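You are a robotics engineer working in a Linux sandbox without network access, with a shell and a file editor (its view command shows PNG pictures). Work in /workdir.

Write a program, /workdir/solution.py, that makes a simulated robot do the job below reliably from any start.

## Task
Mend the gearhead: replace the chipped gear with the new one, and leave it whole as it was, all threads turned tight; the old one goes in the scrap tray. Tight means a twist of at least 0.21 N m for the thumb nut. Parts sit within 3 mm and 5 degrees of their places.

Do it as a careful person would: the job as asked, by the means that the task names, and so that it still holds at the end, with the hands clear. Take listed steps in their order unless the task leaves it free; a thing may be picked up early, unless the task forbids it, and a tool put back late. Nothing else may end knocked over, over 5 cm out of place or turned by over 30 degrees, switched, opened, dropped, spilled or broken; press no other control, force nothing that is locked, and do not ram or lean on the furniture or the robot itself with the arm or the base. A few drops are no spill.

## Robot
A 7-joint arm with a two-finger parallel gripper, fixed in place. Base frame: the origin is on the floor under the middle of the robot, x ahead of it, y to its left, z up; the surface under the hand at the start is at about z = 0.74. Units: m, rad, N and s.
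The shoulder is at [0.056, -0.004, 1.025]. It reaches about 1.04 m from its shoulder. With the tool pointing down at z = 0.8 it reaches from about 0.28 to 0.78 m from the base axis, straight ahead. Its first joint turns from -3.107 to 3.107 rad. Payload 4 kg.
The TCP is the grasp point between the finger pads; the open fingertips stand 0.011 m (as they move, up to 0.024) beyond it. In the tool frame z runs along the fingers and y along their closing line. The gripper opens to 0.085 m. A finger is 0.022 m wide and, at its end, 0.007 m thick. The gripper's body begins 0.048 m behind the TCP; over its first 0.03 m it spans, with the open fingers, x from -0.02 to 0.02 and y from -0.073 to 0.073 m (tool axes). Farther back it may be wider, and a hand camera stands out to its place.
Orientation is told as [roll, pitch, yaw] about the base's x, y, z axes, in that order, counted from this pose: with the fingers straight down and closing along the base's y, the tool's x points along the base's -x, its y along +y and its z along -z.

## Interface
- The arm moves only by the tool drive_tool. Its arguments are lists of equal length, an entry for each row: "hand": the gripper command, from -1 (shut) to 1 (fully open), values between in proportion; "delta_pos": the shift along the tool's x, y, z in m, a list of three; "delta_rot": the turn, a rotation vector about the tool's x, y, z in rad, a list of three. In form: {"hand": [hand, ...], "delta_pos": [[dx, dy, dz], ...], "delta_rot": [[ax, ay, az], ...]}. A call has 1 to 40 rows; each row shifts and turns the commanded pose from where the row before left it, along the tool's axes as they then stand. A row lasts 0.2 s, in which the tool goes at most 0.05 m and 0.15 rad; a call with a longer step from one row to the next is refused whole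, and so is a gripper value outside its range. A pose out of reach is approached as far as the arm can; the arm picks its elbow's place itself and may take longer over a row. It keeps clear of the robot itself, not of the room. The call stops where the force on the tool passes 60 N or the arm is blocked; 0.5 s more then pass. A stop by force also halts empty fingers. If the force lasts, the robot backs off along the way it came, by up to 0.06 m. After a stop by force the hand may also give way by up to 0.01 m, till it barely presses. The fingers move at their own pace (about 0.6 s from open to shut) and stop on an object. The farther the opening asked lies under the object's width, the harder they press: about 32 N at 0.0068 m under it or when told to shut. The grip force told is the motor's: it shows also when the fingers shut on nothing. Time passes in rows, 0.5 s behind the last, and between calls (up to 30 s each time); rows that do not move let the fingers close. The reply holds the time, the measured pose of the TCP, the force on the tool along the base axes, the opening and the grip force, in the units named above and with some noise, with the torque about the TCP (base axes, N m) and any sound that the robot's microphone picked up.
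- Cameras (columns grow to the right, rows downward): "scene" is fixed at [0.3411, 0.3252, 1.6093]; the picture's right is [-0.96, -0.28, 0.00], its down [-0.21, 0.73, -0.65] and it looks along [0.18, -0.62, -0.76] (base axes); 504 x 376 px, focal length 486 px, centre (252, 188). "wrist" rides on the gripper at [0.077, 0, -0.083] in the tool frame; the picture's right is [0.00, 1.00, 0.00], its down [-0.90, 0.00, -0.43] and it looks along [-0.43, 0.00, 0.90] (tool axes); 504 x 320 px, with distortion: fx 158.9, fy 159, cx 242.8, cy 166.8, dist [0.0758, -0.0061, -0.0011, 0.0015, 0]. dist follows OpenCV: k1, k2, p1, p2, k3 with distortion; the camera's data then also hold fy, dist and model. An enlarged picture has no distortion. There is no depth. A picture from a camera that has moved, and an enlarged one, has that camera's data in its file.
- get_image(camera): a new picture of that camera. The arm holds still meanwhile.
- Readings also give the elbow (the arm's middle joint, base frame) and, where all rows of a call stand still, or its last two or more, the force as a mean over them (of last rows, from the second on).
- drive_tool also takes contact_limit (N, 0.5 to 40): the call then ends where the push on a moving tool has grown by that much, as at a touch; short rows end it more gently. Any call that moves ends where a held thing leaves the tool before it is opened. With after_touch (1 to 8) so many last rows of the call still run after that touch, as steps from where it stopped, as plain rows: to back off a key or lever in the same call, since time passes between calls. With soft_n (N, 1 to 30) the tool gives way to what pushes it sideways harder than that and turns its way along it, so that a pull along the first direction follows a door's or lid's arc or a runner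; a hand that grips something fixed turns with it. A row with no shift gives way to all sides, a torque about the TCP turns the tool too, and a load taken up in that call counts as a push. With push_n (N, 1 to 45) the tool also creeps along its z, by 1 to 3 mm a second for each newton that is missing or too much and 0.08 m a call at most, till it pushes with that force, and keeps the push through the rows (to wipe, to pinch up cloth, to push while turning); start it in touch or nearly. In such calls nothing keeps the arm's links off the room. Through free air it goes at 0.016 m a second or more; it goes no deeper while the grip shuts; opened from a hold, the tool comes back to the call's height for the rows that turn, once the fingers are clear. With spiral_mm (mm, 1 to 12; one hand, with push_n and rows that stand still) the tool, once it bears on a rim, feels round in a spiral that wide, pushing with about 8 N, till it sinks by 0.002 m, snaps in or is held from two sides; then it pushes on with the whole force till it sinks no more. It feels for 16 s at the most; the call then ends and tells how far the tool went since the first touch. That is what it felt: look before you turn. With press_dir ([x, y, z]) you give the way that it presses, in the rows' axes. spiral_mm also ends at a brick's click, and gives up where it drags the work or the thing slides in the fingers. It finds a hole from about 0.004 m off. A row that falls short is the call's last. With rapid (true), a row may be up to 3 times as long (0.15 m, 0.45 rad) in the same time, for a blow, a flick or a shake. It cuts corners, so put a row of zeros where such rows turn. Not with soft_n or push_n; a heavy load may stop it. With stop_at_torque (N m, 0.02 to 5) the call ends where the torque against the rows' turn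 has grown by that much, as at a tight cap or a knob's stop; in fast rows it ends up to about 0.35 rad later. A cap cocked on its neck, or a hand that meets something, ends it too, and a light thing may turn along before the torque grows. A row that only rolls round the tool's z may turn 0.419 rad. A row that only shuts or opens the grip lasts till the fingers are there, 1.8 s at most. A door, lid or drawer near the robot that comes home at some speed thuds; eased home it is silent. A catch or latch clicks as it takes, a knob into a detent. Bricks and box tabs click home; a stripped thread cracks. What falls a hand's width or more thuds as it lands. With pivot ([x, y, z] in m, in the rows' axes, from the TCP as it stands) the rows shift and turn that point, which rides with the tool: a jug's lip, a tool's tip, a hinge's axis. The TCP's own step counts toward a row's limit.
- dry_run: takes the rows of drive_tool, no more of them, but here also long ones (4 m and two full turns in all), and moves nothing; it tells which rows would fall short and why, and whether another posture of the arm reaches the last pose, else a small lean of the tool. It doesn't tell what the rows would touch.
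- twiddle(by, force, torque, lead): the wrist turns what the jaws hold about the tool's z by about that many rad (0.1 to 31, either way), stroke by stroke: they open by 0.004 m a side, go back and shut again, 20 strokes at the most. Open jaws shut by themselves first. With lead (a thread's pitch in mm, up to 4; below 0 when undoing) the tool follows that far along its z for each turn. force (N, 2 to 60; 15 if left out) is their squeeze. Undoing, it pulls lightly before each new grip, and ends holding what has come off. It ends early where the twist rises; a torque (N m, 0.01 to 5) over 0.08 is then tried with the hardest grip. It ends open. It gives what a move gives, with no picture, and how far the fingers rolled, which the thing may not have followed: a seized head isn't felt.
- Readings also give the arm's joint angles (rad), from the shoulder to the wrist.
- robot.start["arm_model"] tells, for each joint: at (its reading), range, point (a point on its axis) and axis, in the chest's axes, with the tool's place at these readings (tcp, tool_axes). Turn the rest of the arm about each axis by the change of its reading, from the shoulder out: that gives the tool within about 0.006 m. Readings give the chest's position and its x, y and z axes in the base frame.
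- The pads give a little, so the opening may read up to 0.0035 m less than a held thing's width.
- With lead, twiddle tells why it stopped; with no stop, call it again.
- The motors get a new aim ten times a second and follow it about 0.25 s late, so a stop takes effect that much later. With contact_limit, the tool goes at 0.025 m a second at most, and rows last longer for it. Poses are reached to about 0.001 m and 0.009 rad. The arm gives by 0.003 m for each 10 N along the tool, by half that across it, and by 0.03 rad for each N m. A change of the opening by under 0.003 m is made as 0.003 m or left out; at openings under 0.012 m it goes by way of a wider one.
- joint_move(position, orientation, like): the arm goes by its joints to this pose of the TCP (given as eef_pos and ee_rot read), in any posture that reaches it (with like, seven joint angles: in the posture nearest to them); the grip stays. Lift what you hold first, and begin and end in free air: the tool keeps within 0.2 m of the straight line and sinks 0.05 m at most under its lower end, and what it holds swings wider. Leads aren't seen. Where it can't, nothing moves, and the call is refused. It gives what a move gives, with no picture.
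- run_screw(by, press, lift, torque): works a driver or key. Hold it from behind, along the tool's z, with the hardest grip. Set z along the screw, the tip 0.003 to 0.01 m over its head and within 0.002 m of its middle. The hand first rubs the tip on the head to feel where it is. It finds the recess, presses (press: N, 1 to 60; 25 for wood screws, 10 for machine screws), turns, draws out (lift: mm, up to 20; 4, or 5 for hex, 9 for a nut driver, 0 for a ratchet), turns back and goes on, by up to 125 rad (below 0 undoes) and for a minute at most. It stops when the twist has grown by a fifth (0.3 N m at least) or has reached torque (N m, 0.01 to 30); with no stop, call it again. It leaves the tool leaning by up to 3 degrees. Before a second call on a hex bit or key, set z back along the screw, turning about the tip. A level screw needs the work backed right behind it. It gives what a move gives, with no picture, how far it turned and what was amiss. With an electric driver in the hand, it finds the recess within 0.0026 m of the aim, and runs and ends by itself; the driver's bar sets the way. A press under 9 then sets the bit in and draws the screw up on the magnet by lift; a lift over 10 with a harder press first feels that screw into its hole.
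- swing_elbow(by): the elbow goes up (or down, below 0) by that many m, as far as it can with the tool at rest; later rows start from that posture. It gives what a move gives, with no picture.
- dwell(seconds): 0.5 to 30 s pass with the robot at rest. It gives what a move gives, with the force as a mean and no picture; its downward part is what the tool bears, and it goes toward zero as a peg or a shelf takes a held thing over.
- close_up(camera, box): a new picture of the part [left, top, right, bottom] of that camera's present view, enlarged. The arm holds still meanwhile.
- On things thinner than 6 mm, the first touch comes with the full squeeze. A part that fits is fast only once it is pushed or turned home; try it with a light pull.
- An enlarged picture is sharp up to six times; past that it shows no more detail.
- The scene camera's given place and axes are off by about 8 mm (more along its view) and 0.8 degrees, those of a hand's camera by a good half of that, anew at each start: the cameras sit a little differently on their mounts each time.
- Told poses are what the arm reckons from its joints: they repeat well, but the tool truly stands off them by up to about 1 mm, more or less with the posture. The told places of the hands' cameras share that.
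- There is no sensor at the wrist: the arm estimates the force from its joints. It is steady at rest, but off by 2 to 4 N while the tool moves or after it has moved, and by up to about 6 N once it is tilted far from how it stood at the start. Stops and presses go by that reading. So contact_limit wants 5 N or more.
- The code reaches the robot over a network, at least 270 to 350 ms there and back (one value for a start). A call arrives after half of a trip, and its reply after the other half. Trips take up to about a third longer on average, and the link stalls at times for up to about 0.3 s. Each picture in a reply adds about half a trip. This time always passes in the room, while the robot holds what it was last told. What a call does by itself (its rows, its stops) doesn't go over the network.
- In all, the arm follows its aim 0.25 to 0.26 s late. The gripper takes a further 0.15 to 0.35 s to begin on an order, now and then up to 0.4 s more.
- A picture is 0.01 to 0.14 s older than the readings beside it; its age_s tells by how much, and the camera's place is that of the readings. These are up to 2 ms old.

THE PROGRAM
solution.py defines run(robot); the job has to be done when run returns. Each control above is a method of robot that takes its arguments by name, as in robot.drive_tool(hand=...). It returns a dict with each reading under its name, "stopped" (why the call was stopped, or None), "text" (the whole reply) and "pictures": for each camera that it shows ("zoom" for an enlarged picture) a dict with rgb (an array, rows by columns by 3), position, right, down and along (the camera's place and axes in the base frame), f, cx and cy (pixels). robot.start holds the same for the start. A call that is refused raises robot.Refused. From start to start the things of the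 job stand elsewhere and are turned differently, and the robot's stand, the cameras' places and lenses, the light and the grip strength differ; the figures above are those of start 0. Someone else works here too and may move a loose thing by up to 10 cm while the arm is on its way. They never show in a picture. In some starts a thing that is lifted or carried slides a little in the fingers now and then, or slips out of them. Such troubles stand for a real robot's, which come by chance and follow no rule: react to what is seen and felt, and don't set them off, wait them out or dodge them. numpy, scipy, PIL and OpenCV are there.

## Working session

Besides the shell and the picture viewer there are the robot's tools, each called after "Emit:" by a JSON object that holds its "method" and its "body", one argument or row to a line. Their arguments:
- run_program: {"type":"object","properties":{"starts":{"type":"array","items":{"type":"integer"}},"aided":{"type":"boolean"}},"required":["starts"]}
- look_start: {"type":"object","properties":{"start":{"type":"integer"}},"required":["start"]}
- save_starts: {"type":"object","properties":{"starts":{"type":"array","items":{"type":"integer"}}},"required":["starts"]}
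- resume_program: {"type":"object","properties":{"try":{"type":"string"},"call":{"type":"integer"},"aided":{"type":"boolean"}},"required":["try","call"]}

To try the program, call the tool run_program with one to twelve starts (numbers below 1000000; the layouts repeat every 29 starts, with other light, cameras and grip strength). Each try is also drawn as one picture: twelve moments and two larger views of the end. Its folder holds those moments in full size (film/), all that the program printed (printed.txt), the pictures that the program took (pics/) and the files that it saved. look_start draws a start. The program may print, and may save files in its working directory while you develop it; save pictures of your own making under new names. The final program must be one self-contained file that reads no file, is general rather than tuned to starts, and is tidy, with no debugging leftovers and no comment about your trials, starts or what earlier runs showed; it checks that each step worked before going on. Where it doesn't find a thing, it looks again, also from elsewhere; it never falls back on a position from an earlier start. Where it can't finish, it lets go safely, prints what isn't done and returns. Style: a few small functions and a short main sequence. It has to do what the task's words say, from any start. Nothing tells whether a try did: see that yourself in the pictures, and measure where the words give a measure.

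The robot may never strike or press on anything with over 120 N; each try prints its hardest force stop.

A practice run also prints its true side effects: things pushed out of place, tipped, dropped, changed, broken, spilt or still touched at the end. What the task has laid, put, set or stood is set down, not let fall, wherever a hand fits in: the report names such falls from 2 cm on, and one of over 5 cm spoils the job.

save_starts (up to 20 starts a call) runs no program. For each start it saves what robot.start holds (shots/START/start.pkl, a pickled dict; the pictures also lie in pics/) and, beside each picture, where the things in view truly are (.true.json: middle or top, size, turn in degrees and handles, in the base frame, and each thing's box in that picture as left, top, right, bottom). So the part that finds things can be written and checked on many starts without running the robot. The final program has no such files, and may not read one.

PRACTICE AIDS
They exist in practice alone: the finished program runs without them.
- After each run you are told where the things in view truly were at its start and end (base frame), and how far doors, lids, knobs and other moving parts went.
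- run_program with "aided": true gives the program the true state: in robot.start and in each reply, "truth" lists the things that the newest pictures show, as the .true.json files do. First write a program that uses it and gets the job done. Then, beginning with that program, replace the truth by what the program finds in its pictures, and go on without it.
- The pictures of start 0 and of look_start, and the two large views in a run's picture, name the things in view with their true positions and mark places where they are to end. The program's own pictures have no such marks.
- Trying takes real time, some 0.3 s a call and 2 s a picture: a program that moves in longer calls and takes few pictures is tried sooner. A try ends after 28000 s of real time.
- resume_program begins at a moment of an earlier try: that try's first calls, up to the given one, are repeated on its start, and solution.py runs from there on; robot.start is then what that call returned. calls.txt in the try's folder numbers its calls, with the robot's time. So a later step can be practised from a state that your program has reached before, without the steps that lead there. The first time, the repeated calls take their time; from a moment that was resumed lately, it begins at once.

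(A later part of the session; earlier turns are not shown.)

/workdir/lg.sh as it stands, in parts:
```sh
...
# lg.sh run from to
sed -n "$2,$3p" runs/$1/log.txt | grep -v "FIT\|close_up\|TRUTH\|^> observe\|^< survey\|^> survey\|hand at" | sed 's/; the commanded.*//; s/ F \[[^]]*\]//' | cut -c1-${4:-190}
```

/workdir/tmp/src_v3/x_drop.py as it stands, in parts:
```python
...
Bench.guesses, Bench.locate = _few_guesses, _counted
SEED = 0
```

```bash
cd /workdir && sed -i 's/^SEED = 0/SEED = 1/' src/x_drop.py && ./build.sh src/z_dev.py src/x_drop.py; cat drops.py
```

```text
1569 solution.py
import sys,glob,re
for run in sorted(glob.glob(sys.argv[1])):
    L=open(run+'/log.txt').read().split('\n')
    print('==',run)
    for i,l in enumerate(L):
        if l.startswith('DROP') or (l.startswith('LETGO') and 'True' in l and not any(x.startswith('DROP') for x in L[max(i-8,0):i])):
            name=re.search(r'(thumb nut|guide plate|gear cover|spacer bush|chipped gear|new gear)',l)[1]
            print(i+1,l[:110])
            for j in range(i,min(i+40,len(L))):
                if L[j].startswith('   TRUTH '+name): print('      ',L[j].strip())
                if L[j].startswith('< survey'): break
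```

Emit:
{"method": "run_program", "body": {
  "starts": [145,146,147,148,149,150,151,152,153,155,157,158],
  "aided": true
}}

```text
start 145: the program ran to its end; ended at 385 s after 141 calls; force stops 0; side effects: head nut0 on the floor; picture: runs/016_start145/film.png
truly, at the start (base frame, m): new gear middle [0.409, -0.471, 0.751], turned 71.0 degrees; gear cover middle [0.53, -0.18, 0.798], turned -90.0 degrees; guide plate middle [0.53, -0.18, 0.806], turned -90.0 degrees; thumb nut middle [0.53, -0.104, 0.819], turned -90.0 degrees; thumb nut middle [0.53, -0.256, 0.819], turned -90.0 degrees; scrap tray top [0.661, -0.479, 0.744], turned -66.0 degrees
truly, at the end (base frame, m): dressing wheel middle [0.53, -0.215, 0.778], turned -80.0 degrees; new gear middle [0.409, -0.471, 0.751], turned 71.0 degrees; gear cover middle [0.53, -0.18, 0.798], turned -90.0 degrees; guide plate middle [0.53, -0.18, 0.806], turned -90.0 degrees; thumb nut middle [0.53, -0.256, 0.819], turned -90.0 degrees; scrap tray top [0.661, -0.479, 0.744], turned -66.0 degrees; leaflet middle [0.79, -0.102, 0.873], turned -105.0 degrees; scrap tray middle [0.661, -0.479, 0.757], turned -66.0 degrees
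The left thumb nut: DROPPED.
Stopped: dev: gave up on left thumb nut. Not done: take the gearhead apart; put the chipped gear in the scrap tray; build the gearhead up with the new gear; tighten the thumb nuts.
t 384.4 calls 141 cpu 146

start 146: the program ran to its end; ended at 587 s after 211 calls; force stops 0; side effects: head nut1 on the floor; picture: runs/016_start146/film.png
truly, at the start (base frame, m): new gear middle [0.051, -0.537, 0.751], turned 35.0 degrees; gear cover middle [0.283, -0.537, 0.798], turned -135.0 degrees; guide plate middle [0.283, -0.537, 0.806], turned -135.0 degrees; thumb nut middle [0.337, -0.484, 0.819], turned -135.0 degrees; thumb nut middle [0.229, -0.591, 0.819], turned -135.0 degrees; scrap tray top [0.018, -0.758, 0.744], turned -109.0 degrees
truly, at the end (base frame, m): dressing wheel middle [0.258, -0.562, 0.778], turned -125.0 degrees; new gear middle [0.051, -0.537, 0.751], turned 35.0 degrees; gear cover middle [0.283, -0.537, 0.798], turned -135.0 degrees; guide plate middle [0.283, -0.538, 0.806], turned -135.0 degrees; thumb nut middle [0.303, -0.367, 0.748], turned 8.0 degrees; thumb nut middle [-0.243, 0.051, 0.015], turned 88.0 degrees; scrap tray top [0.018, -0.758, 0.744], turned -109.0 degrees; leaflet middle [0.426, -0.778, 0.873], turned -131.0 degrees
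The right thumb nut: DROPPED.
Stopped: dev: gave up on right thumb nut. Not done: take the gearhead apart; put the chipped gear in the scrap tray; build the gearhead up with the new gear; tighten the thumb nuts.
t 586.4 calls 211 cpu 175

start 147: the program ran to its end; ended at 2169 s after 474 calls; force stops 0; side effects: none; picture: runs/016_start147/film.png
truly, at the start (base frame, m): dressing wheel middle [0.48, -0.115, 0.778], turned -80.0 degrees; new gear middle [0.488, -0.279, 0.751], turned -16.0 degrees; gear cover middle [0.48, -0.08, 0.798], turned -90.0 degrees; guide plate middle [0.48, -0.08, 0.806], turned -90.0 degrees; thumb nut middle [0.48, -0.004, 0.819], turned -90.0 degrees; thumb nut middle [0.48, -0.156, 0.819], turned -90.0 degrees; scrap tray top [0.331, -0.138, 0.744], turned -143.0 degrees; scrap tray middle [0.331, -0.138, 0.757], turned -143.0 degrees; leaflet middle [0.765, -0.192, 0.873], turned -81.0 degrees
truly, at the end (base frame, m): drive pinion middle [0.48, -0.038, 0.767], turned -75.0 degrees; dressing wheel middle [0.48, -0.115, 0.778], turned -80.0 degrees; new gear middle [0.488, -0.279, 0.751], turned -16.0 degrees; spacer bush middle [0.423, 0.118, 0.746], turned -43.0 degrees; gear cover middle [0.383, -0.363, 0.764], turned -88.0 degrees; guide plate middle [0.583, -0.29, 0.744], turned 90.0 degrees; thumb nut middle [0.374, 0.056, 0.748], turned 16.0 degrees; thumb nut middle [0.665, -0.238, 0.748], turned 0.0 degrees; chipped gear middle [0.379, -0.051, 0.756], turned -119.0 degrees; scrap tray top [0.32, -0.146, 0.744], turned -141.0 degrees; scrap tray middle [0.32, -0.146, 0.757], turned -141.0 degrees
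The right thumb nut: DROPPED.
The right thumb nut: the fingers missed it.
The right thumb nut: the fingers missed it.
The gear cover: DROPPED.
The gear cover: it slipped out of the fingers.
The gear cover: it slipped out of the fingers.
The gear cover: the arm fell short of its aim.
The spacer bush: DROPPED.
The chipped gear: DROPPED.
Stopped: dev: gave up on chipped gear. Not done: put the chipped gear in the scrap tray; build the gearhead up with the new gear; tighten the thumb nuts.
t 2168.5 calls 474 cpu 1759

start 148: the program ran to its end; ended at 1020 s after 368 calls; force stops 0; side effects: none; picture: runs/016_start148/film.png
truly, at the start (base frame, m): dressing wheel middle [0.329, -0.562, 0.778], turned -125.0 degrees; new gear middle [0.21, -0.471, 0.751], turned 118.0 degrees; gear cover middle [0.354, -0.537, 0.798], turned -135.0 degrees; guide plate middle [0.354, -0.537, 0.806], turned -135.0 degrees; thumb nut middle [0.407, -0.484, 0.819], turned -135.0 degrees; thumb nut middle [0.3, -0.591, 0.819], turned -135.0 degrees; scrap tray top [0.099, -0.677, 0.744], turned -93.0 degrees
truly, at the end (base frame, m): drive pinion middle [0.384, -0.507, 0.767], turned -120.0 degrees; dressing wheel middle [0.329, -0.562, 0.778], turned -125.0 degrees; new gear middle [0.209, -0.471, 0.751], turned 118.0 degrees; spacer bush middle [0.359, -0.532, 0.79], turned -135.0 degrees; gear cover middle [0.177, -0.392, 0.764], turned -120.0 degrees; guide plate middle [0.428, -0.57, 0.744], turned -135.0 degrees; thumb nut middle [0.373, -0.367, 0.748], turned -4.0 degrees; thumb nut middle [0.21, -0.523, 0.748], turned 39.0 degrees; chipped gear middle [0.358, -0.531, 0.773], turned -135.0 degrees; scrap tray top [0.099, -0.677, 0.744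], turned -93.0 degrees; leaflet middle [0.557, -0.686, 0.873], turned -148.0 degrees
The right thumb nut: it slipped out of the fingers.
The guide plate: DROPPED.
The gear cover: DROPPED.
The gear cover: it caught on something as it was lifted.
The gear cover: it caught on something as it was lifted.
The gear cover: it caught on something as it was lifted.
The gear cover: it caught on something as it was lifted.
The gear cover: it caught on something as it was lifted.
The gear cover: it caught on something as it was lifted.
The gear cover: it caught on something as it was lifted.
The gear cover: it caught on something as it was lifted.
The gear cover: it caught on something as it was lifted.
Stopped: the gear cover would not go where it should. Not done: take the gearhead apart; put the chipped gear in the scrap tray; build the gearhead up with the new gear; tighten the thumb nuts.
t 1020.4 calls 368 cpu 483

start 149: the program ran to its end; ended at 471 s after 146 calls; force stops 0; side effects: head nut0 is still touched; picture: runs/016_start149/film.png
truly, at the start (base frame, m): dressing wheel middle [0.293, -0.456, 0.778], turned -125.0 degrees; new gear middle [0.203, -0.376, 0.751], turned -140.0 degrees; gear cover middle [0.318, -0.431, 0.798], turned -135.0 degrees; guide plate middle [0.318, -0.431, 0.806], turned -135.0 degrees; thumb nut middle [0.372, -0.378, 0.819], turned -135.0 degrees; thumb nut middle [0.264, -0.485, 0.819], turned -135.0 degrees; scrap tray top [0.143, -0.636, 0.744], turned 170.0 degrees; scrap tray middle [0.143, -0.636, 0.757], turned 170.0 degrees; leaflet middle [0.501, -0.611, 0.873], turned -126.0 degrees
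truly, at the end (base frame, m): dressing wheel middle [0.293, -0.456, 0.778], turned -125.0 degrees; new gear middle [0.203, -0.376, 0.751], turned -140.0 degrees; gear cover middle [0.318, -0.431, 0.798], turned -135.0 degrees; guide plate middle [0.318, -0.431, 0.806], turned -135.0 degrees; thumb nut middle [0.264, -0.485, 0.819], turned -135.0 degrees; scrap tray top [0.143, -0.636, 0.744], turned 170.0 degrees; leaflet middle [0.501, -0.611, 0.873], turned -126.0 degrees; scrap tray middle [0.143, -0.636, 0.757], turned 170.0 degrees
The left thumb nut: DROPPED.
Stopped: dev: gave up on left thumb nut. Not done: take the gearhead apart; put the chipped gear in the scrap tray; build the gearhead up with the new gear; tighten the thumb nuts.
t 471.3 calls 146 cpu 226

start 150: the program ran to its end; ended at 1236 s after 409 calls; force stops 0; side effects: none; picture: runs/016_start150/film.png
truly, at the start (base frame, m): dressing wheel middle [0.329, -0.562, 0.778], turned -125.0 degrees; new gear middle [0.091, -0.669, 0.751], turned 35.0 degrees; gear cover middle [0.354, -0.537, 0.798], turned -135.0 degrees; guide plate middle [0.354, -0.537, 0.806], turned -135.0 degrees; thumb nut middle [0.407, -0.484, 0.819], turned -135.0 degrees; thumb nut middle [0.3, -0.591, 0.819], turned -135.0 degrees; scrap tray top [0.138, -0.817, 0.744], turned -112.0 degrees
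truly, at the end (base frame, m): drive pinion middle [0.384, -0.507, 0.767], turned -120.0 degrees; dressing wheel middle [0.329, -0.562, 0.778], turned -125.0 degrees; new gear middle [0.143, -0.698, 0.751], turned 32.0 degrees; spacer bush middle [0.359, -0.532, 0.79], turned -135.0 degrees; gear cover middle [0.456, -0.549, 0.764], turned -135.0 degrees; guide plate middle [0.131, -0.505, 0.744], turned -135.0 degrees; thumb nut middle [0.375, -0.369, 0.748], turned -31.0 degrees; thumb nut middle [0.185, -0.557, 0.748], turned -109.0 degrees; chipped gear middle [0.358, -0.531, 0.773], turned -135.0 degrees; scrap tray top [0.138, -0.817, 0.744], turned -112.0 degrees; leaflet middle [0.541, -0.712, 0.873], turned -142.0 degrees
The left thumb nut: DROPPED.
The gear cover: DROPPED.
The gear cover: it caught on something as it was lifted.
The gear cover: it caught on something as it was lifted.
The gear cover: it caught on something as it was lifted.
The gear cover: it caught on something as it was lifted.
The gear cover: it caught on something as it was lifted.
The gear cover: it caught on something as it was lifted.
The gear cover: it caught on something as it was lifted.
The gear cover: it caught on something as it was lifted.
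The gear cover: it caught on something as it was lifted.
Stopped: the gear cover would not go where it should. Not done: take the gearhead apart; put the chipped gear in the scrap tray; build the gearhead up with the new gear; tighten the thumb nuts.
t 1235.6 calls 409 cpu 643

start 151: the program ran to its end; ended at 1900 s after 447 calls; force stops 0; side effects: head lid on the floor; picture: runs/016_start151/film.png
truly, at the start (base frame, m): dressing wheel middle [0.53, -0.215, 0.778], turned -80.0 degrees; new gear middle [0.408, -0.45, 0.751], turned 179.0 degrees; gear cover middle [0.53, -0.18, 0.798], turned -90.0 degrees; guide plate middle [0.53, -0.18, 0.806], turned -90.0 degrees; thumb nut middle [0.53, -0.104, 0.819], turned -90.0 degrees; thumb nut middle [0.53, -0.256, 0.819], turned -90.0 degrees; scrap tray top [0.574, -0.391, 0.744], turned 87.0 degrees; leaflet middle [0.775, -0.084, 0.873], turned -95.0 degrees; scrap tray middle [0.574, -0.391, 0.757], turned 87.0 degrees
truly, at the end (base frame, m): drive pinion middle [0.53, -0.138, 0.767], turned -75.0 degrees; dressing wheel middle [0.53, -0.215, 0.778], turned -80.0 degrees; new gear middle [0.53, -0.173, 0.773], turned -179.0 degrees; spacer bush middle [0.53, -0.173, 0.79], turned -91.0 degrees; guide plate middle [0.349, -0.121, 0.744], turned -91.0 degrees; thumb nut middle [0.426, -0.044, 0.748], turned 30.0 degrees; thumb nut middle [0.378, -0.333, 0.748], turned 55.0 degrees; chipped gear middle [0.572, -0.392, 0.755], turned -93.0 degrees; scrap tray top [0.574, -0.391, 0.744], turned 87.0 degrees; scrap tray middle [0.574, -0.391, 0.757], turned 87.0 degrees; leaflet middle [0.775, -0.084, 0.873], turned -95.0 degrees
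The gear cover: DROPPED.
The gear cover: it slipped out of the fingers.
The gear cover: it slipped out of the fingers.
The gear cover: it slipped out of the fingers.
The spacer bush: DROPPED.
The new gear: DROPPED.
The spacer bush: DROPPED.
The gear cover: DROPPED.
Stopped: dev: gave up on gear cover. Not done: build the gearhead up with the new gear; tighten the thumb nuts.
t 1899.8 calls 447 cpu 1973

start 152: the program ran to its end; ended at 1573 s after 374 calls; force stops 0; side effects: none; picture: runs/016_start152/film.png
truly, at the start (base frame, m): dressing wheel middle [0.293, -0.527, 0.778], turned -125.0 degrees; new gear middle [0.192, -0.396, 0.751], turned 143.0 degrees; gear cover middle [0.318, -0.502, 0.798], turned -135.0 degrees; guide plate middle [0.318, -0.502, 0.806], turned -135.0 degrees; thumb nut middle [0.372, -0.448, 0.819], turned -135.0 degrees; thumb nut middle [0.264, -0.556, 0.819], turned -135.0 degrees; scrap tray top [0.131, -0.666, 0.744], turned 21.0 degrees
truly, at the end (base frame, m): drive pinion middle [0.348, -0.472, 0.767], turned -120.0 degrees; dressing wheel middle [0.293, -0.527, 0.778], turned -125.0 degrees; new gear middle [0.192, -0.396, 0.751], turned 143.0 degrees; spacer bush middle [0.323, -0.497, 0.79], turned -135.0 degrees; gear cover middle [0.54, -0.388, 0.771], turned -133.0 degrees; guide plate middle [0.298, -0.269, 0.744], turned -135.0 degrees; thumb nut middle [0.34, -0.333, 0.748], turned -13.0 degrees; thumb nut middle [0.149, -0.524, 0.748], turned 15.0 degrees; chipped gear middle [0.323, -0.496, 0.773], turned -135.0 degrees; scrap tray top [0.131, -0.666, 0.744], turned 21.0 degrees; leaflet middle [0.493, -0.702, 0.873], turned -144.0 degrees
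The gear cover: DROPPED.
The gear cover: it slipped out of the fingers.
The gear cover: it slipped out of the fingers.
The gear cover: it slipped out of the fingers.
Stopped: the gear cover would not go where it should. Not done: take the gearhead apart; put the chipped gear in the scrap tray; build the gearhead up with the new gear; tighten the thumb nuts.
t 1572.9 calls 374 cpu 1188

start 153: the program ran to its end; ended at 2150 s after 546 calls; force stops 0; side effects: none; picture: runs/016_start153/film.png
truly, at the start (base frame, m): new gear middle [0.113, -0.466, 0.751], turned 171.0 degrees; gear cover middle [0.283, -0.537, 0.798], turned -135.0 degrees; guide plate middle [0.283, -0.537, 0.806], turned -135.0 degrees; thumb nut middle [0.337, -0.484, 0.819], turned -135.0 degrees; thumb nut middle [0.229, -0.591, 0.819], turned -135.0 degrees; scrap tray top [0.127, -0.706, 0.744], turned -152.0 degrees; scrap tray middle [0.127, -0.706, 0.757], turned -152.0 degrees
truly, at the end (base frame, m): drive pinion middle [0.313, -0.507, 0.767], turned -120.0 degrees; dressing wheel middle [0.258, -0.562, 0.778], turned -125.0 degrees; new gear middle [0.113, -0.466, 0.751], turned 171.0 degrees; spacer bush middle [0.259, -0.367, 0.746], turned -116.0 degrees; gear cover middle [-0.06, -0.642, 0.764], turned 43.0 degrees; guide plate middle [0.399, -0.294, 0.744], turned -135.0 degrees; thumb nut middle [0.198, -0.411, 0.748], turned -9.0 degrees; thumb nut middle [0.092, -0.581, 0.748], turned -110.0 degrees; chipped gear middle [0.421, -0.541, 0.758], turned -25.0 degrees; scrap tray top [0.127, -0.706, 0.744], turned -152.0 degrees
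The left thumb nut: DROPPED.
The gear cover: DROPPED.
The gear cover: it slipped out of the fingers.
The spacer bush: DROPPED.
The chipped gear: DROPPED.
The chipped gear: the arm fell short of its aim.
Stopped: dev: gave up on chipped gear. Not done: put the chipped gear in the scrap tray; build the gearhead up with the new gear; tighten the thumb nuts.
t 2149.5 calls 546 cpu 1516

start 155: the program ran to its end; ended at 1147 s after 406 calls; force stops 0; side effects: none; picture: runs/016_start155/film.png
truly, at the start (base frame, m): dressing wheel middle [0.48, -0.165, 0.778], turned -80.0 degrees; new gear middle [0.322, -0.315, 0.751], turned 177.0 degrees; gear cover middle [0.48, -0.13, 0.798], turned -90.0 degrees; guide plate middle [0.48, -0.13, 0.806], turned -90.0 degrees; thumb nut middle [0.48, -0.054, 0.819], turned -90.0 degrees; thumb nut middle [0.48, -0.206, 0.819], turned -90.0 degrees; scrap tray top [0.374, -0.447, 0.744], turned -83.0 degrees; scrap tray middle [0.374, -0.447, 0.757], turned -83.0 degrees
truly, at the end (base frame, m): drive pinion middle [0.48, -0.088, 0.767], turned -75.0 degrees; dressing wheel middle [0.48, -0.165, 0.778], turned -80.0 degrees; new gear middle [0.322, -0.315, 0.751], turned 177.0 degrees; spacer bush middle [0.48, -0.123, 0.79], turned -90.0 degrees; gear cover middle [0.274, -0.125, 0.771], turned -101.0 degrees; guide plate middle [0.569, -0.387, 0.744], turned -90.0 degrees; thumb nut middle [0.36, 0.004, 0.748], turned 33.0 degrees; thumb nut middle [0.33, -0.158, 0.748], turned 104.0 degrees; chipped gear middle [0.479, -0.123, 0.773], turned -90.0 degrees; scrap tray top [0.374, -0.447, 0.744], turned -83.0 degrees; leaflet middle [0.698, -0.048, 0.873], turned -70.0 degrees
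The right thumb nut: it slipped out of the fingers.
The gear cover: DROPPED.
The gear cover: it caught on something as it was lifted.
The gear cover: it caught on something as it was lifted.
The gear cover: it caught on something as it was lifted.
The gear cover: it caught on something as it was lifted.
The gear cover: it caught on something as it was lifted.
The gear cover: it caught on something as it was lifted.
The gear cover: it caught on something as it was lifted.
The gear cover: it caught on something as it was lifted.
The gear cover: it caught on something as it was lifted.
Stopped: the gear cover would not go where it should. Not done: take the gearhead apart; put the chipped gear in the scrap tray; build the gearhead up with the new gear; tighten the thumb nuts.
t 1146.7 calls 406 cpu 544

start 157: the program ran to its end; ended at 1912 s after 372 calls; force stops 0; side effects: none; picture: runs/016_start157/film.png
truly, at the start (base frame, m): new gear middle [0.239, -0.575, 0.751], turned -152.0 degrees; gear cover middle [0.354, -0.608, 0.798], turned -135.0 degrees; guide plate middle [0.354, -0.608, 0.806], turned -135.0 degrees; thumb nut middle [0.407, -0.554, 0.819], turned -135.0 degrees; thumb nut middle [0.3, -0.662, 0.819], turned -135.0 degrees; scrap tray top [0.21, -0.825, 0.744], turned 8.0 degrees
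truly, at the end (base frame, m): drive pinion middle [0.384, -0.578, 0.767], turned -120.0 degrees; dressing wheel middle [0.329, -0.633, 0.778], turned -125.0 degrees; new gear middle [0.239, -0.575, 0.751], turned -152.0 degrees; spacer bush middle [0.359, -0.603, 0.79], turned -135.0 degrees; gear cover middle [0.524, -0.419, 0.771], turned -133.0 degrees; guide plate middle [0.382, -0.368, 0.744], turned -135.0 degrees; thumb nut middle [0.344, -0.51, 0.748], turned 147.0 degrees; chipped gear middle [0.358, -0.602, 0.773], turned -135.0 degrees; scrap tray top [0.21, -0.825, 0.744], turned 8.0 degrees; leaflet middle [0.58, -0.652, 0.873], turned -138.0 degrees
The left thumb nut: DROPPED.
The gear cover: DROPPED.
The gear cover: the arm fell short of its aim.
The gear cover: the arm fell short of its aim.
Stopped: the gear cover would not go where it should. Not done: take the gearhead apart; put the chipped gear in the scrap tray; build the gearhead up with the new gear; tighten the thumb nuts.
t 1911.5 calls 372 cpu 1869

start 158: the program ran to its end; ended at 1696 s after 539 calls; force stops 0; side effects: none; picture: runs/016_start158/film.png
truly, at the start (base frame, m): dressing wheel middle [0.329, -0.491, 0.778], turned -125.0 degrees; new gear middle [0.016, -0.635, 0.751], turned 1.0 degrees; gear cover middle [0.354, -0.467, 0.798], turned -135.0 degrees; guide plate middle [0.354, -0.467, 0.806], turned -135.0 degrees; thumb nut middle [0.407, -0.413, 0.819], turned -135.0 degrees; thumb nut middle [0.3, -0.52, 0.819], turned -135.0 degrees; scrap tray top [0.178, -0.612, 0.744], turned 49.0 degrees
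truly, at the end (base frame, m): drive pinion middle [0.384, -0.437, 0.767], turned -120.0 degrees; dressing wheel middle [0.329, -0.491, 0.778], turned -125.0 degrees; new gear middle [0.359, -0.462, 0.773], turned 0.0 degrees; spacer bush middle [0.399, -0.501, 0.746], turned -67.0 degrees; gear cover middle [0.423, -0.242, 0.764], turned -132.0 degrees; guide plate middle [0.266, -0.4, 0.744], turned -125.0 degrees; thumb nut middle [0.264, -0.339, 0.748], turned 26.0 degrees; thumb nut middle [0.2, -0.413, 0.748], turned -106.0 degrees; chipped gear middle [0.172, -0.62, 0.755], turned -83.0 degrees; scrap tray top [0.173, -0.62, 0.744], turned 52.0 degrees; leaflet middle [0.499, -0.622, 0.873], turned -136.0 degrees
The left thumb nut: DROPPED.
The right thumb nut: DROPPED.
The right thumb nut: it slipped out of the fingers.
The guide plate: DROPPED.
The gear cover: DROPPED.
The gear cover: the arm fell short of its aim.
The spacer bush: DROPPED.
The chipped gear: DROPPED.
The spacer bush: DROPPED.
The spacer bush: the fingers met something on the way to it.
The spacer bush: the fingers met something on the way to it.
The spacer bush: the fingers met something on the way to it.
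The spacer bush: the fingers met something on the way to it.
The spacer bush: the fingers met something on the way to it.
The spacer bush: the fingers met something on the way to it.
The spacer bush: the fingers met something on the way to it.
The spacer bush: the fingers met something on the way to it.
The spacer bush: the fingers met something on the way to it.
Stopped: the spacer bush would not go where it should. Not done: build the gearhead up with the new gear; tighten the thumb nuts.
t 1695.5 calls 539 cpu 709
```

```bash
cd /workdir; python3 drops.py 'runs/016_*' | cut -c1-150; cat ov.py; cat pm.py
```

```text
== runs/016_start145
194 DROP left thumb nut at [-0.0777 -0.018   0.095 ] call 95
       TRUTH thumb nut [ 0.1822 -0.0755 -0.7315] yaw 92.0 tilt 0 [0.0, 0.016]
       TRUTH thumb nut [ 0.0773 -0.0005  0.0795] yaw -90.0 tilt 0 [0.811, 0.827]
== runs/016_start146
305 DROP right thumb nut at [ 0.0748 -0.0343  0.095 ] call 163
       TRUTH thumb nut [-0.1353 -0.1059  0.0088] yaw 8.0 tilt 0 [0.74, 0.756]
       TRUTH thumb nut [-0.0445 -0.7875 -0.7242] yaw 88.0 tilt 90 [-0.004, 0.034]
== runs/016_start147
298 DROP right thumb nut at [0.0762 0.0676 0.0859] call 156
       TRUTH thumb nut [-0.1365 -0.1054  0.0087] yaw 16.0 tilt 0 [0.74, 0.756]
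       TRUTH thumb nut [0.1802 0.19   0.0127] yaw -37.0 tilt 36 [0.736, 0.768]
515 DROP gear cover at [-0.0003  0.0499  0.0955] call 229
       TRUTH gear cover [0.0092 0.1648 0.0247] yaw -81.0 tilt 167 [0.719, 0.809]
697 LETGO gear cover slipped True local [-0.3562  0.0854  0.0543]
       TRUTH gear cover [-0.3497  0.0714  0.0237] yaw -118.0 tilt 138 [0.724, 0.802]
754 LETGO gear cover slipped True local [-0.3575  0.0579  0.0578]
       TRUTH gear cover [-0.3547  0.0614  0.0317] yaw -119.0 tilt 90 [0.74, 0.802]
930 DROP spacer bush at [-0.0086 -0.0439  0.0639] call 373
       TRUTH spacer bush [-0.0065 -0.0622  0.0097] yaw -90.0 tilt 90 [0.74, 0.757]
1044 DROP chipped gear at [-0.0086 -0.0523  0.0701] call 411
       TRUTH chipped gear [-0.0295 -0.1003  0.0167] yaw -119.0 tilt 134 [0.728, 0.783]
== runs/016_start148
311 LETGO right thumb nut slipped True local [ 0.1016 -0.0955  0.0514]
       TRUTH thumb nut [-0.1346 -0.1058  0.0089] yaw -4.0 tilt 0 [0.74, 0.756]
       TRUTH thumb nut [ 0.0924 -0.1088  0.0089] yaw 39.0 tilt 0 [0.74, 0.756]
372 DROP guide plate at [-0.036   0.0784  0.074 ] call 183
       TRUTH guide plate [-0.0304  0.0769  0.0049] yaw -135.0 tilt 0 [0.74, 0.749]
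438 DROP gear cover at [-0.0003 -0.0188  0.0952] call 203
       TRUTH gear cover [ 0.022  -0.2263  0.0249] yaw -120.0 tilt 0 [0.74, 0.789]
== runs/016_start149
197 DROP left thumb nut at [-0.0788 -0.0692  0.0863] call 98
       TRUTH thumb nut [ 0.0086 -0.4709 -0.5916] yaw 92.0 tilt 0 [0.14, 0.156]
       TRUTH thumb nut [ 0.077  -0.0012  0.0794] yaw -135.0 tilt 0 [0.811, 0.827]
== runs/016_start150
237 DROP left thumb nut at [-0.077  -0.0683  0.0864] call 108
       TRUTH thumb nut [-0.0927 -0.186   0.0151] yaw 116.0 tilt 90 [0.74, 0.769]
       TRUTH thumb nut [0.0759 0.0004 0.0791] yaw -135.0 tilt 0 [0.811, 0.827]
548 DROP gear cover at [-0.0686  0.0693  0.0949] call 244
       TRUTH gear cover [-0.0643  0.0807  0.0241] yaw -135.0 tilt 0 [0.74, 0.789]
== runs/016_start151
415 DROP gear cover at [ 0.0002 -0.0327  0.095 ] call 198
       TRUTH gear cover [ 0.0119 -0.1082  0.0239] yaw -90.0 tilt 138 [0.724, 0.802]
482 LETGO gear cover slipped True local [ 0.0103 -0.0916  0.0611]
       TRUTH gear cover [ 0.0079 -0.1032  0.0239] yaw -100.0 tilt 138 [0.724, 0.802]
545 LETGO gear cover slipped True local [ 0.0089 -0.088   0.0586]
       TRUTH gear cover [ 0.0139 -0.0932  0.0239] yaw -89.0 tilt 138 [0.724, 0.802]
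614 LETGO gear cover slipped True local [-0.2713  0.1005  0.1361]
       TRUTH gear cover [-0.175  -0.004   0.0309] yaw -27.0 tilt 11 [0.74, 0.8]
732 DROP spacer bush at [-0.0079 -0.0325  0.07  ] call 302
       TRUTH spacer bush [-0.0391 -0.1421  0.0069] yaw -66.0 tilt 180 [0.74, 0.752]
906 DROP new gear at [-0.0079  0.      0.0312] call 360
       TRUTH new gear [-0.006  -0.0002  0.0339] yaw -179.0 tilt 0 [0.762, 0.784]
961 DROP spacer bush at [-0.0079 -0.0418  0.064 ] call 378
       TRUTH spacer bush [-0.0061 -0.0452  0.0189] yaw -173.0 tilt 180 [0.752, 0.764]
1055 DROP gear cover at [ 0.0003 -0.0167  0.095 ] call 412
       TRUTH gear cover [ 0.0627 -0.4072 -0.7021] yaw -44.0 tilt 158 [-0.02, 0.094]
== runs/016_start152
453 DROP gear cover at [-0.0004  0.0348  0.0951] call 208
       TRUTH gear cover [-0.0049  0.1188  0.0245] yaw -144.0 tilt 138 [0.724, 0.802]
678 LETGO gear cover slipped True local [-0.2645 -0.0671  0.0582]
       TRUTH gear cover [-0.257  -0.0731  0.0245] yaw -127.0 tilt 138 [0.724, 0.802]
== runs/016_start153
187 DROP left thumb nut at [-0.0739 -0.0329  0.095 ] call 91
       TRUTH thumb nut [-0.1122 -0.1432  0.0089] yaw -80.0 tilt 180 [0.74, 0.756]
       TRUTH thumb nut [ 0.0755 -0.0014  0.0799] yaw -135.0 tilt 0 [0.811, 0.827]
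531 DROP gear cover at [0.0008 0.0681 0.0905] call 242
       TRUTH gear cover [0.0085 0.1253 0.0249] yaw -121.0 tilt 167 [0.72, 0.808]
838 DROP spacer bush at [-0.0078 -0.0172  0.07  ] call 357
       TRUTH spacer bush [-0.0322 -0.0917  0.0099] yaw 124.0 tilt 90 [0.737, 0.76]
1052 DROP chipped gear at [-0.0088 -0.017   0.07  ] call 435
       TRUTH chipped gear [-0.0561 -0.028   0.0459] yaw 70.0 tilt 180 [0.774, 0.796]
== runs/016_start155
307 LETGO right thumb nut slipped True local [ 0.0769 -0.1149  0.0471]
       TRUTH thumb nut [-0.1349 -0.1199  0.0088] yaw 33.0 tilt 0 [0.74, 0.756]
       TRUTH thumb nut [ 0.0981 -0.1393  0.0158] yaw 126.0 tilt 90 [0.736, 0.774]
495 DROP gear cover at [-0.0008 -0.0505  0.0951] call 229
       TRUTH gear cover [-0.0057 -0.2055  0.0318] yaw -101.0 tilt 90 [0.74, 0.802]
== runs/016_start157
185 DROP left thumb nut at [-0.0722 -0.0154  0.095 ] call 92
       TRUTH thumb nut [-0.0512 -0.084   0.0088] yaw -129.0 tilt 0 [0.74, 0.756]
       TRUTH thumb nut [0.0753 0.0002 0.0798] yaw -135.0 tilt 0 [0.811, 0.827]
456 DROP gear cover at [ 0.0004 -0.0602  0.083 ] call 208
       TRUTH gear cover [-0.006  -0.1066  0.0258] yaw -103.0 tilt 179 [0.739, 0.79]
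== runs/016_start158
184 DROP left thumb nut at [-0.0773 -0.0167  0.095 ] call 91
       TRUTH thumb nut [-0.089  -0.0831  0.0087] yaw -159.0 tilt 180 [0.74, 0.756]
       TRUTH thumb nut [ 0.075  -0.001   0.0797] yaw -135.0 tilt 0 [0.811, 0.827]
399 DROP right thumb nut at [ 0.073  -0.0175  0.095 ] call 193
       TRUTH thumb nut [-0.0288 -0.1516  0.0087] yaw 29.0 tilt 0 [0.74, 0.756]
       TRUTH thumb nut [ 0.1571 -0.066   0.0087] yaw -118.0 tilt 180 [0.74, 0.756]
481 LETGO right thumb nut slipped True local [ 0.0849 -0.1501  0.0494]
       TRUTH thumb nut [-0.0288 -0.1516  0.0087] yaw 29.0 tilt 0 [0.74, 0.756]
       TRUTH thumb nut [ 0.0496 -0.066   0.0157] yaw -82.0 tilt 90 [0.736, 0.774]
612 DROP guide plate at [-0.0003 -0.0504  0.0952] call 264
       TRUTH guide plate [ 0.0136 -0.1078  0.0047] yaw -123.0 tilt 180 [0.74, 0.749]
692 DROP gear cover at [-0.0003 -0.0499  0.0951] call 289
       TRUTH gear cover [-0.0041 -0.1014  0.0317] yaw -132.0 tilt 129 [0.726, 0.816]
834 DROP spacer bush at [-0.0082  0.0352  0.07  ] call 334
       TRUTH spacer bush [-0.0091  0.0237  0.0407] yaw -133.0 tilt 12 [0.772, 0.787]
982 DROP chipped gear at [ 0.0441 -0.0703  0.047 ] call 383
       TRUTH chipped gear [ 0.0242 -0.0759  0.0177] yaw -135.0 tilt 19 [0.739, 0.775]
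1175 DROP spacer bush at [-0.008   0.0517  0.07  ] call 452
       TRUTH spacer bush [-0.0084  0.0556  0.0067] yaw -67.0 tilt 0 [0.74, 0.752]
import sys,glob,cv2
from pm import tile
fs=[f for g in sys.argv[3:] for f in sorted(glob.glob(g))]
tile([cv2.imread(f)[...,::-1] for f in fs],int(sys.argv[1]),float(sys.argv[2]))
import sys,glob,pickle,cv2,numpy as np
def tile(ims,cols,scale=1,out='tmp/a.png'):
    h=max(i.shape[0] for i in ims);w=max(i.shape[1] for i in ims)
    ims=[np.pad(i,((0,h-i.shape[0]),(0,w-i.shape[1]),(0,0))) for i in ims]
    while len(ims)%cols: ims.append(0*ims[0])
    M=np.vstack([np.hstack(ims[i:i+cols]) for i in range(0,len(ims),cols)])
    if scale!=1: M=cv2.resize(M,None,fx=scale,fy=scale,interpolation=cv2.INTER_AREA if scale<1 else cv2.INTER_CUBIC)
    cv2.imwrite(out,M[...,::-1])
if __name__=='__main__':
    ims=[]
    for g in sys.argv[3:]:
        for f in sorted(glob.glob(g)):
            im=pickle.load(open(f,'rb'))['pic']['rgb'].copy(); cv2.putText(im,f.split('start')[1][:-4],(3,16),0,0.55,(0,255,0),1); ims.append(im)
    tile(ims,int(sys.argv[1]),float(sys.argv[2]))
```

```bash
cd /workdir && sed -n '438,520p' runs/016_start148/log.txt | grep -v "TRUTH\|close_up\|^> \(obs\|eas\|surv\)" | sed 's/; the commanded.*//' | cut -c1-230
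```

```text
DROP gear cover at [-0.0003 -0.0188  0.0952] call 203
  #204 drive 2 t 443.2 [0.3273, -0.5125, 0.8621] [0.0, 0.002, 0.787] F [-1.8, 0.5, 1.1] o 0.0703 g 0.0 j7 -1.309   
< carry TROUBLE DROPPED
< put TROUBLE DROPPED
< set_down TROUBLE DROPPED
LETGO gear cover slipped True local [-0.0001 -0.0362  0.0958]
> let_go t 443.2 call 204
  #205 drive 1 t 444.7 [0.3274, -0.5126, 0.8623] [0.0, 0.002, 0.787] F [-1.8, 0.4, 1.0] o 0.0744 g 0.1 j7 -1.309   
  #206 drive 13 t 448.2 [0.3809, -0.4248, 1.0596] [-0.002, 0.004, 2.354] F [-1.7, 1.4, 1.1] o 0.0744 g 0.2 j7 -0.037   
   hand at [-0.0994 -0.0592  0.3205]
< survey 35631
> locate gear cover t 448.2 call 207
  #208 drive 13 t 452.1 [0.3275, -0.5109, 0.8688] [-0.002, -0.005, 0.787] F [-2.0, 1.1, 0.4] o 0.0851 g 0.1 j7 -1.306   
   FIT gear cover 0.26 [0.3515 -0.5316 0.7717] yaw -134.4 tilt 119.5 | truth [ 0.177 -0.392] foot 0.74 yaw -120.0 tilt 0 err [ 174.5 -139.6] tumbled cpu 12.2
< observe None
  #210 drive 6 t 466.8 [0.3268, -0.5118, 1.0597] [0.0, -0.004, 0.78] F [-1.3, 0.2, 0.8] o 0.0851 g 0.0 j7 -1.293   
> guesses gear cover t 466.8 call 210
< guesses ['[0.3523 -0.5408 0.7867] yaw 45.8 tilt 160.1', '[0.1964 -0.4184 0.7874] yaw 68.8 tilt 24.7', '[0.4115 -0.5622 0.8109] yaw 22.9 tilt 122.0']
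   FIT gear cover 0.83 [0.3513 -0.5380 0.7727] yaw 45.2 tilt 178.5 | truth [ 0.177 -0.392] foot 0.74 yaw -120.0 tilt 0 err [ 174.3 -146. ] tumbled cpu 17.0
< observe [0.3513 -0.5380 0.7727] yaw 45.2 tilt 178.5| truth [ 0.177 -0.392] foot 0.74 yaw -120.0 tilt 0 err [ 174.3 -146. ]
   FIT gear cover 0.67 [0.1790 -0.3990 0.7498] yaw -118.0 tilt 5.9 | truth [ 0.177 -0.392] foot 0.74 yaw -120.0 tilt 0 err [ 2. -7.] tumbled cpu 31.8
< observe [0.1790 -0.3990 0.7498] yaw -118.0 tilt 5.9| truth [ 0.177 -0.392] foot 0.74 yaw -120.0 tilt 0 err [ 2. -7.]
   FIT gear cover 0.28 [0.4090 -0.5598 0.8140] yaw 35.3 tilt 137.3 | truth [ 0.177 -0.392] foot 0.74 yaw -120.0 tilt 0 err [ 232.  -167.8] tumbled cpu 13.0
< observe None
  #215 drive 6 t 560.5 [0.3518, -0.5382, 0.8567] [0.002, -0.002, 0.782] F [-1.8, 1.7, 1.1] o 0.0851 g 0.0 j7 -1.318   
   FIT gear cover 0.85 [0.3519 -0.5370 0.7737] yaw 44.9 tilt 179.6 | truth [ 0.177 -0.392] foot 0.74 yaw -120.0 tilt 0 err [ 174.9 -145. ] tumbled cpu 13.5
< observe [0.3519 -0.5370 0.7737] yaw 44.9 tilt 179.6| truth [ 0.177 -0.392] foot 0.74 yaw -120.0 tilt 0 err [ 174.9 -145. ]
> pinch gear cover t 560.5 call 216
< easiest [ 0.3272 -0.5618  0.778 ] lean 0.00 open 0.078 cost 17.7
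  #218 drive 2 t 576.5 [0.3273, -0.5617, 0.8108] [0.0, -0.002, 0.782] F [-0.6, 1.4, 1.3] o 0.0784 g 0.0 j7 -1.274   
  #219 drive 10 t 579.2 [0.3263, -0.5616, 0.7771] [0.002, -0.002, 0.782] F [-0.9, 0.8, 0.6] o 0.0784 g 0.0 j7 -1.272 {'contact_limit': 9}  
  #220 drive 1 t 581.3 [0.328, -0.5629, 0.7786] [-0.005, 0.002, 0.785] F [1.6, -1.8, 0.5] o 0.0622 g 39.7 j7 -1.271   
   FIT gear cover 0.81 [0.3524 -0.5364 0.7740] yaw 45.0 tilt 178.3 | truth [ 0.177 -0.392] foot 0.74 yaw -120.0 tilt 0 err [ 175.4 -144.4] tumbled cpu 13.4
< observe [0.3524 -0.5364 0.7740] yaw 45.0 tilt 178.3| truth [ 0.177 -0.392] foot 0.74 yaw -120.0 tilt 0 err [ 175.4 -144.4]
< pinch in hand [0.0360 0.0015 -0.0045] yaw 0.1 tilt 178.0 at [0.3524 -0.5364 0.7740] yaw 45.0 tilt 178.3 | truth [ 0.177 -0.392] foot 0.74 yaw -120.0 tilt 0 err [ 175.4 -144.4]
> set_down t 581.3 call 221
> put t 581.3 call 221
> carry t 581.3 call 221
< easiest [ 0.5267 -0.4     0.8028] lean 0.52 open 0.082 cost 0.0
  #223 drive 12 t 597.0 [0.328, -0.563, 0.7791] [-0.004, 0.005, 0.785] F [-0.1, -2.5, -8.5] o 0.0614 g 39.8 j7 -1.271 {'contact_limit': 20} stopped in row 2: the force on the tool changed by as much as was asked
< carry TROUBLE it caught on something as it was lifted
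< put TROUBLE it caught on something as it was lifted
< set_down TROUBLE it caught on something as it was lifted
LETGO gear cover slipped False local [-0.0004 -0.0002  0.0353]
> let_go t 597.0 call 223
> set_down t 597.0 call 223
> put t 597.0 call 223
> carry t 597.0 call 223
< easiest [ 0.5267 -0.4     0.8028] lean 0.52 open 0.081 cost 0.0
  #225 drive 11 t 598.8 [0.328, -0.5629, 0.7793] [-0.003, 0.007, 0.785] F [-1.2, -1.2, -5.1] o 0.0622 g 40.0 j7 -1.269 {'contact_limit': 20} stopped in row 2: the force on the tool changed by as much as was asked
< carry TROUBLE it caught on something as it was lifted
< put TROUBLE it caught on something as it was lifted
< set_down TROUBLE it caught on something as it was lifted
> lower t 598.8 call 225
  #226 drive 2 t 600.1 [0.3279, -0.5628, 0.7791] [-0.007, 0.007, 0.785] F [-0.7, -1.1, 1.0] o 0.0622 g 40.1 j7 -1.269 {'contact_limit': 7} stopped in row 2: the force on the tool changed by as much as was asked
< lower True over -0.0121
> release t 600.1 call 226
  #227 drive 1 t 601.5 [0.3267, -0.5613, 0.7796] [0.0, 0.003, 0.785] F [-0.5, -0.2, 0.7] o 0.0829 g 0.0 j7 -1.265   
```

```bash
cd /workdir && cat > lg2.sh <<'EOF'
#!/bin/bash
sed -n "$2,$3p" runs/$1/log.txt | grep "^< \(easiest\|pinch\|pick\|lower\|observe \[\)\|TROUBLE\|LETGO\|DROP\|dry\|stopped" | sed 's/; the commanded.*//; s/ F \[[^]]*\]//; s/{.contact.*//; s/ err .*//' | cut -c1-${4:-175}
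EOF
chmod +x lg2.sh; ./lg2.sh 016_start152 453 1000
```

```text
DROP gear cover at [-0.0004  0.0348  0.0951] call 208
< carry TROUBLE DROPPED
< put TROUBLE DROPPED
< set_down TROUBLE DROPPED
LETGO gear cover slipped True local [-0.0007  0.0511  0.0947]
< observe [0.4183 -0.5955 0.7768] yaw -143.9 tilt 136.8| truth [ 0.407 -0.582] foot 0.724 yaw -144.0 tilt 138
< observe [0.4180 -0.5944 0.7784] yaw -144.2 tilt 136.8| truth [ 0.407 -0.582] foot 0.724 yaw -144.0 tilt 138
< easiest [ 0.4408 -0.5661  0.7614] lean 0.00 open 0.080 cost 11.7
  #224 drive 20 t 623.9 [0.4409, -0.5657, 0.7635] [0.002, -0.002, 0.625] o 0.0804 g 0.0 j7 -1.506 
< pinch in hand [-0.0354 -0.0090 0.0105] yaw 180.0 tilt 136.1 at [0.4180 -0.5944 0.7784] yaw -144.2 tilt 136.8 | truth [ 0.405 -0.579] foot 0.732 yaw -145.0 tilt 111
< easiest [ 0.5278 -0.4204  0.7725] lean 1.00 open 0.068 cost 0.0
  #231 drive 23 t 670.4 [0.5273, -0.422, 0.7758] [1.002, -0.012, -2.34] o 0.0476 g 31.7 j7 0.819 
< lower True over 0.0032
< observe [0.5365 -0.3840 0.7788] yaw -142.8 tilt 137.5| truth [ 0.546 -0.398] foot 0.724 yaw 37.0 tilt 138
< easiest [ 0.5702 -0.3703  0.7621] lean 0.00 open 0.081 cost 11.8
  #240 drive 1 t 714.2 [0.57, -0.3712, 0.7627] [-0.002, 0.003, 0.649] o 0.0308 g 39.8 j7 -1.646  stopped in row 1: the held thing left the tool
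< pinch TROUBLE it slipped out of the fingers
< observe [0.5343 -0.3813 0.7679] yaw 37.1 tilt 90.7| truth [ 0.548 -0.402] foot 0.74 yaw 37.0 tilt 90
< easiest [ 0.5152 -0.4139  0.8076] lean 0.01 open 0.044 cost 5.2
< observe [0.5350 -0.3819 0.7680] yaw 37.2 tilt 90.9| truth [ 0.549 -0.402] foot 0.74 yaw 37.0 tilt 91
< pinch in hand [0.0352 0.0137 -0.0399] yaw -0.0 tilt 90.2 at [0.5350 -0.3819 0.7680] yaw 37.2 tilt 90.9 | truth [ 0.549 -0.402] foot 0.74 yaw 37.0 tilt 91
< easiest [ 0.525  -0.2798  0.7983] lean 0.62 open 0.047 cost 0.0
  #255 drive 20 t 788.7 [0.5257, -0.279, 0.8102] [-0.616, 0.066, -2.34] o 0.0272 g 41.3 j7 1.354 
< lower True over -0.0015
< observe [0.4623 -0.2661 0.7782] yaw 44.2 tilt 136.5| truth [ 0.451 -0.255] foot 0.724 yaw -136.0 tilt 138
< observe [0.4628 -0.2661 0.7795] yaw -135.7 tilt 136.7| truth [ 0.451 -0.255] foot 0.724 yaw -136.0 tilt 138
< easiest [ 0.4605 -0.2135  0.7975] lean 0.82 open 0.044 cost 5.2
< observe [0.4658 -0.2631 0.7783] yaw 43.4 tilt 137.1| truth [ 0.45  -0.254] foot 0.725 yaw -136.0 tilt 138
< pinch in hand [-0.0309 -0.0138 -0.0419] yaw -0.1 tilt 90.0 at [0.4658 -0.2631 0.7783] yaw 43.4 tilt 137.1 | truth [ 0.45  -0.254] foot 0.725 yaw -136.0 tilt 138
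< easiest [ 0.5226 -0.2845  0.8006] lean 0.62 open 0.047 cost 0.0
  #274 drive 21 t 951.6 [0.5218, -0.2836, 0.8108] [0.616, -0.07, 0.787] o 0.0275 g 41.0 j7 1.213 
< lower True over -0.0013
< observe [0.4591 -0.2698 0.7783] yaw 43.7 tilt 136.7| truth [ 0.448 -0.258] foot 0.724 yaw -136.0 tilt 138
< observe [0.4599 -0.2697 0.7796] yaw 43.8 tilt 136.7| truth [ 0.448 -0.258] foot 0.724 yaw -136.0 tilt 138
  #285 dry would fall short: row 3, 4 (row 3: joint 4 at its end (1 is at the shoulder); short by 0.01 m and 0.122 rad; no clear po
  #286 dry would fall short: row 3, 4 (row 3: joint 4 at its end (1 is at the shoulder); short by 0.01 m and 0.122 rad; no clear po
  #287 dry would fall short: row 9, 10 (row 9: joint 4, 5 at its end (1 is at the shoulder); short by 0.009 m and 0.367 rad; no cle
  #288 dry would fall short: row 9, 10 (row 9: joint 4, 5 at its end (1 is at the shoulder); short by 0.009 m and 0.367 rad; no cle
< easiest [ 0.428 -0.287  0.762] lean 0.00 open 0.080 cost 11.7
< observe [0.4599 -0.2679 0.7796] yaw 43.6 tilt 124.2| truth [ 0.445 -0.254] foot 0.728 yaw -136.0 tilt 124
< pinch in hand [0.0367 -0.0088 0.0165] yaw -0.3 tilt 124.0 at [0.4599 -0.2679 0.7796] yaw 43.6 tilt 124.2 | truth [ 0.445 -0.254] foot 0.728 yaw -136.0 tilt 124
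< easiest [ 0.4594 -0.3115  0.7606] lean 0.77 open 0.077 cost 0.0
  #295 drive 4 t 1090.5 [0.426, -0.286, 0.7803] [-0.002, 0.002, 0.765] o 0.026 g 32.6 j7 0.949 
< carry TROUBLE it slipped out of the fingers
< put TROUBLE it slipped out of the fingers
< set_down TROUBLE it slipped out of the fingers
LETGO gear cover slipped True local [-0.2645 -0.0671  0.0582]
< observe [0.4617 -0.2774 0.7782] yaw 52.7 tilt 136.2| truth [ 0.449 -0.268] foot 0.724 yaw -127.0 tilt 138
< observe [0.4621 -0.2771 0.7792] yaw -127.2 tilt 136.7| truth [ 0.449 -0.268] foot 0.724 yaw -127.0 tilt 138
  #307 dry would fall short: row 3, 4 (row 3: joint 4, 5 at its end (1 is at the shoulder); short by 0.005 m and 0.052 rad; no clea
  #308 dry would fall short: row 3, 4 (row 3: joint 4 at its end (1 is at the shoulder); short by 0.003 m and 0.035 rad; no clear p
  #309 dry would fall short: row 3, 4 (row 3: joint 4, 5 at its end (1 is at the shoulder); short by 0.005 m and 0.052 rad; no clea
  #310 dry would fall short: row 8, 9 (row 8: joint 4, 5 at its end (1 is at the shoulder); short by 0.005 m and 0.192 rad; no clea
  #311 dry would fall short: row 3, 4 (row 3: joint 4 at its end (1 is at the shoulder); short by 0.003 m and 0.035 rad; no clear p
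  #312 dry would fall short: row 8, 9 (row 8: joint 4, 5 at its end (1 is at the shoulder); short by 0.006 m and 0.227 rad; no clea
  #313 dry would fall short: row 8, 9 (row 8: joint 4, 5 at its end (1 is at the shoulder); short by 0.005 m and 0.192 rad; no clea
  #314 dry would fall short: row 3, 4 (row 3: joint 4 at its end (1 is at the shoulder); short by 0.004 m and 0.052 rad; no clear p
  #315 dry would fall short: row 8, 9 (row 8: joint 4, 5 at its end (1 is at the shoulder); short by 0.006 m and 0.227 rad; no clea
  #316 dry would fall short: row 3, 4 (row 3: joint 4 at its end (1 is at the shoulder); short by 0.004 m and 0.052 rad; no clear p
  #317 dry would fall short: row 8, 9 (row 8: joint 4, 5 at its end (1 is at the shoulder); short by 0.007 m and 0.262 rad; no clea
  #318 dry would fall short: row 8, 9 (row 8: joint 4, 5 at its end (1 is at the shoulder); short by 0.007 m and 0.262 rad; no clea
< easiest [ 0.4757 -0.2434  0.762 ] lean 0.00 open 0.080 cost 11.7
  #322 drive 1 t 1227.9 [0.4764, -0.2439, 0.7642] [-0.005, 0.0, 0.921] o 0.0296 g 40.1 j7 0.927  stopped in row 1: the held thing left the tool
< pinch TROUBLE it slipped out of the fingers
< observe [0.4725 -0.2739 0.7635] yaw 52.6 tilt 88.2| truth [ 0.448 -0.267] foot 0.74 yaw -128.0 tilt 90
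< easiest [ 0.4412 -0.294   0.8063] lean 0.03 open 0.044 cost 5.2
< observe [0.4626 -0.2461 0.7699] yaw 52.5 tilt 86.1| truth [ 0.448 -0.267] foot 0.74 yaw -127.0 tilt 90
< pinch in hand [0.0510 0.0102 -0.0367] yaw -0.3 tilt 84.2 at [0.4626 -0.2461 0.7699] yaw 52.5 tilt 86.1 | truth [ 0.448 -0.267] foot 0.74 yaw -127.0 tilt 90
< easiest [ 0.4939 -0.4077  0.7821] lean 1.00 open 0.047 cost 0.0
  #337 drive 24 t 1314.0 [0.4935, -0.4075, 0.7919] [-1.005, 0.002, 0.771] o 0.0272 g 40.9 j7 0.723 
< lower True over 0.0099
< observe [0.5462 -0.4248 0.7787] yaw -137.1 tilt 136.2| truth [ 0.534 -0.413] foot 0.724 yaw -137.0 tilt 138
< observe [0.5463 -0.4239 0.7791] yaw 42.9 tilt 136.9| truth [ 0.534 -0.413] foot 0.724 yaw -137.0 tilt 138
< easiest [ 0.494  -0.4188  0.7965] lean 0.82 open 0.044 cost 5.2
< observe [0.5434 -0.4051 0.7591] yaw 55.1 tilt 37.8| truth [ 0.534 -0.413] foot 0.724 yaw -137.0 tilt 138
< pinch in hand [0.0459 0.0117 -0.0421] yaw 1.2 tilt 84.5 at [0.5434 -0.4051 0.7591] yaw 55.1 tilt 37.8 | truth [ 0.534 -0.413] foot 0.724 yaw -137.0 tilt 138
< easiest [ 0.5823 -0.3796  0.8153] lean 0.35 open 0.047 cost 0.0
  #356 drive 40 t 1487.5 [0.583, -0.3798, 0.8352] [-0.222, 0.244, -2.484] o 0.0272 g 40.7 j7 1.494 
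< lower False over 0.0125
  #357 drive 11 t 1489.2 [0.5826, -0.3797, 0.8337] [-0.218, 0.248, -2.484] o 0.0272 g 40.6 j7 1.499 
< lower True over 0.0111
< observe [0.5450 -0.3723 0.7683] yaw 38.3 tilt 91.2| truth [ 0.559 -0.393] foot 0.74 yaw 38.0 tilt 90
< easiest [ 0.5268 -0.4056  0.8083] lean 0.02 open 0.044 cost 5.2
< observe [0.5456 -0.3726 0.7677] yaw 38.3 tilt 90.9| truth [ 0.56  -0.393] foot 0.74 yaw 38.0 tilt 91
< pinch in hand [0.0348 0.0135 -0.0410] yaw -0.1 tilt 89.8 at [0.5456 -0.3726 0.7677] yaw 38.3 tilt 90.9 | truth [ 0.56  -0.393] foot 0.74 yaw 38.0 tilt 91
< easiest [ 0.5762 -0.3746  0.8009] lean 0.24 open 0.048 cost 0.0
  #371 drive 39 t 1567.1 [0.5752, -0.3772, 0.8149] [-0.193, 0.068, -2.314] o 0.0275 g 40.5 j7 1.545 
< lower True over -0.0048
< set_aside TROUBLE the gear cover would not go where it should
```

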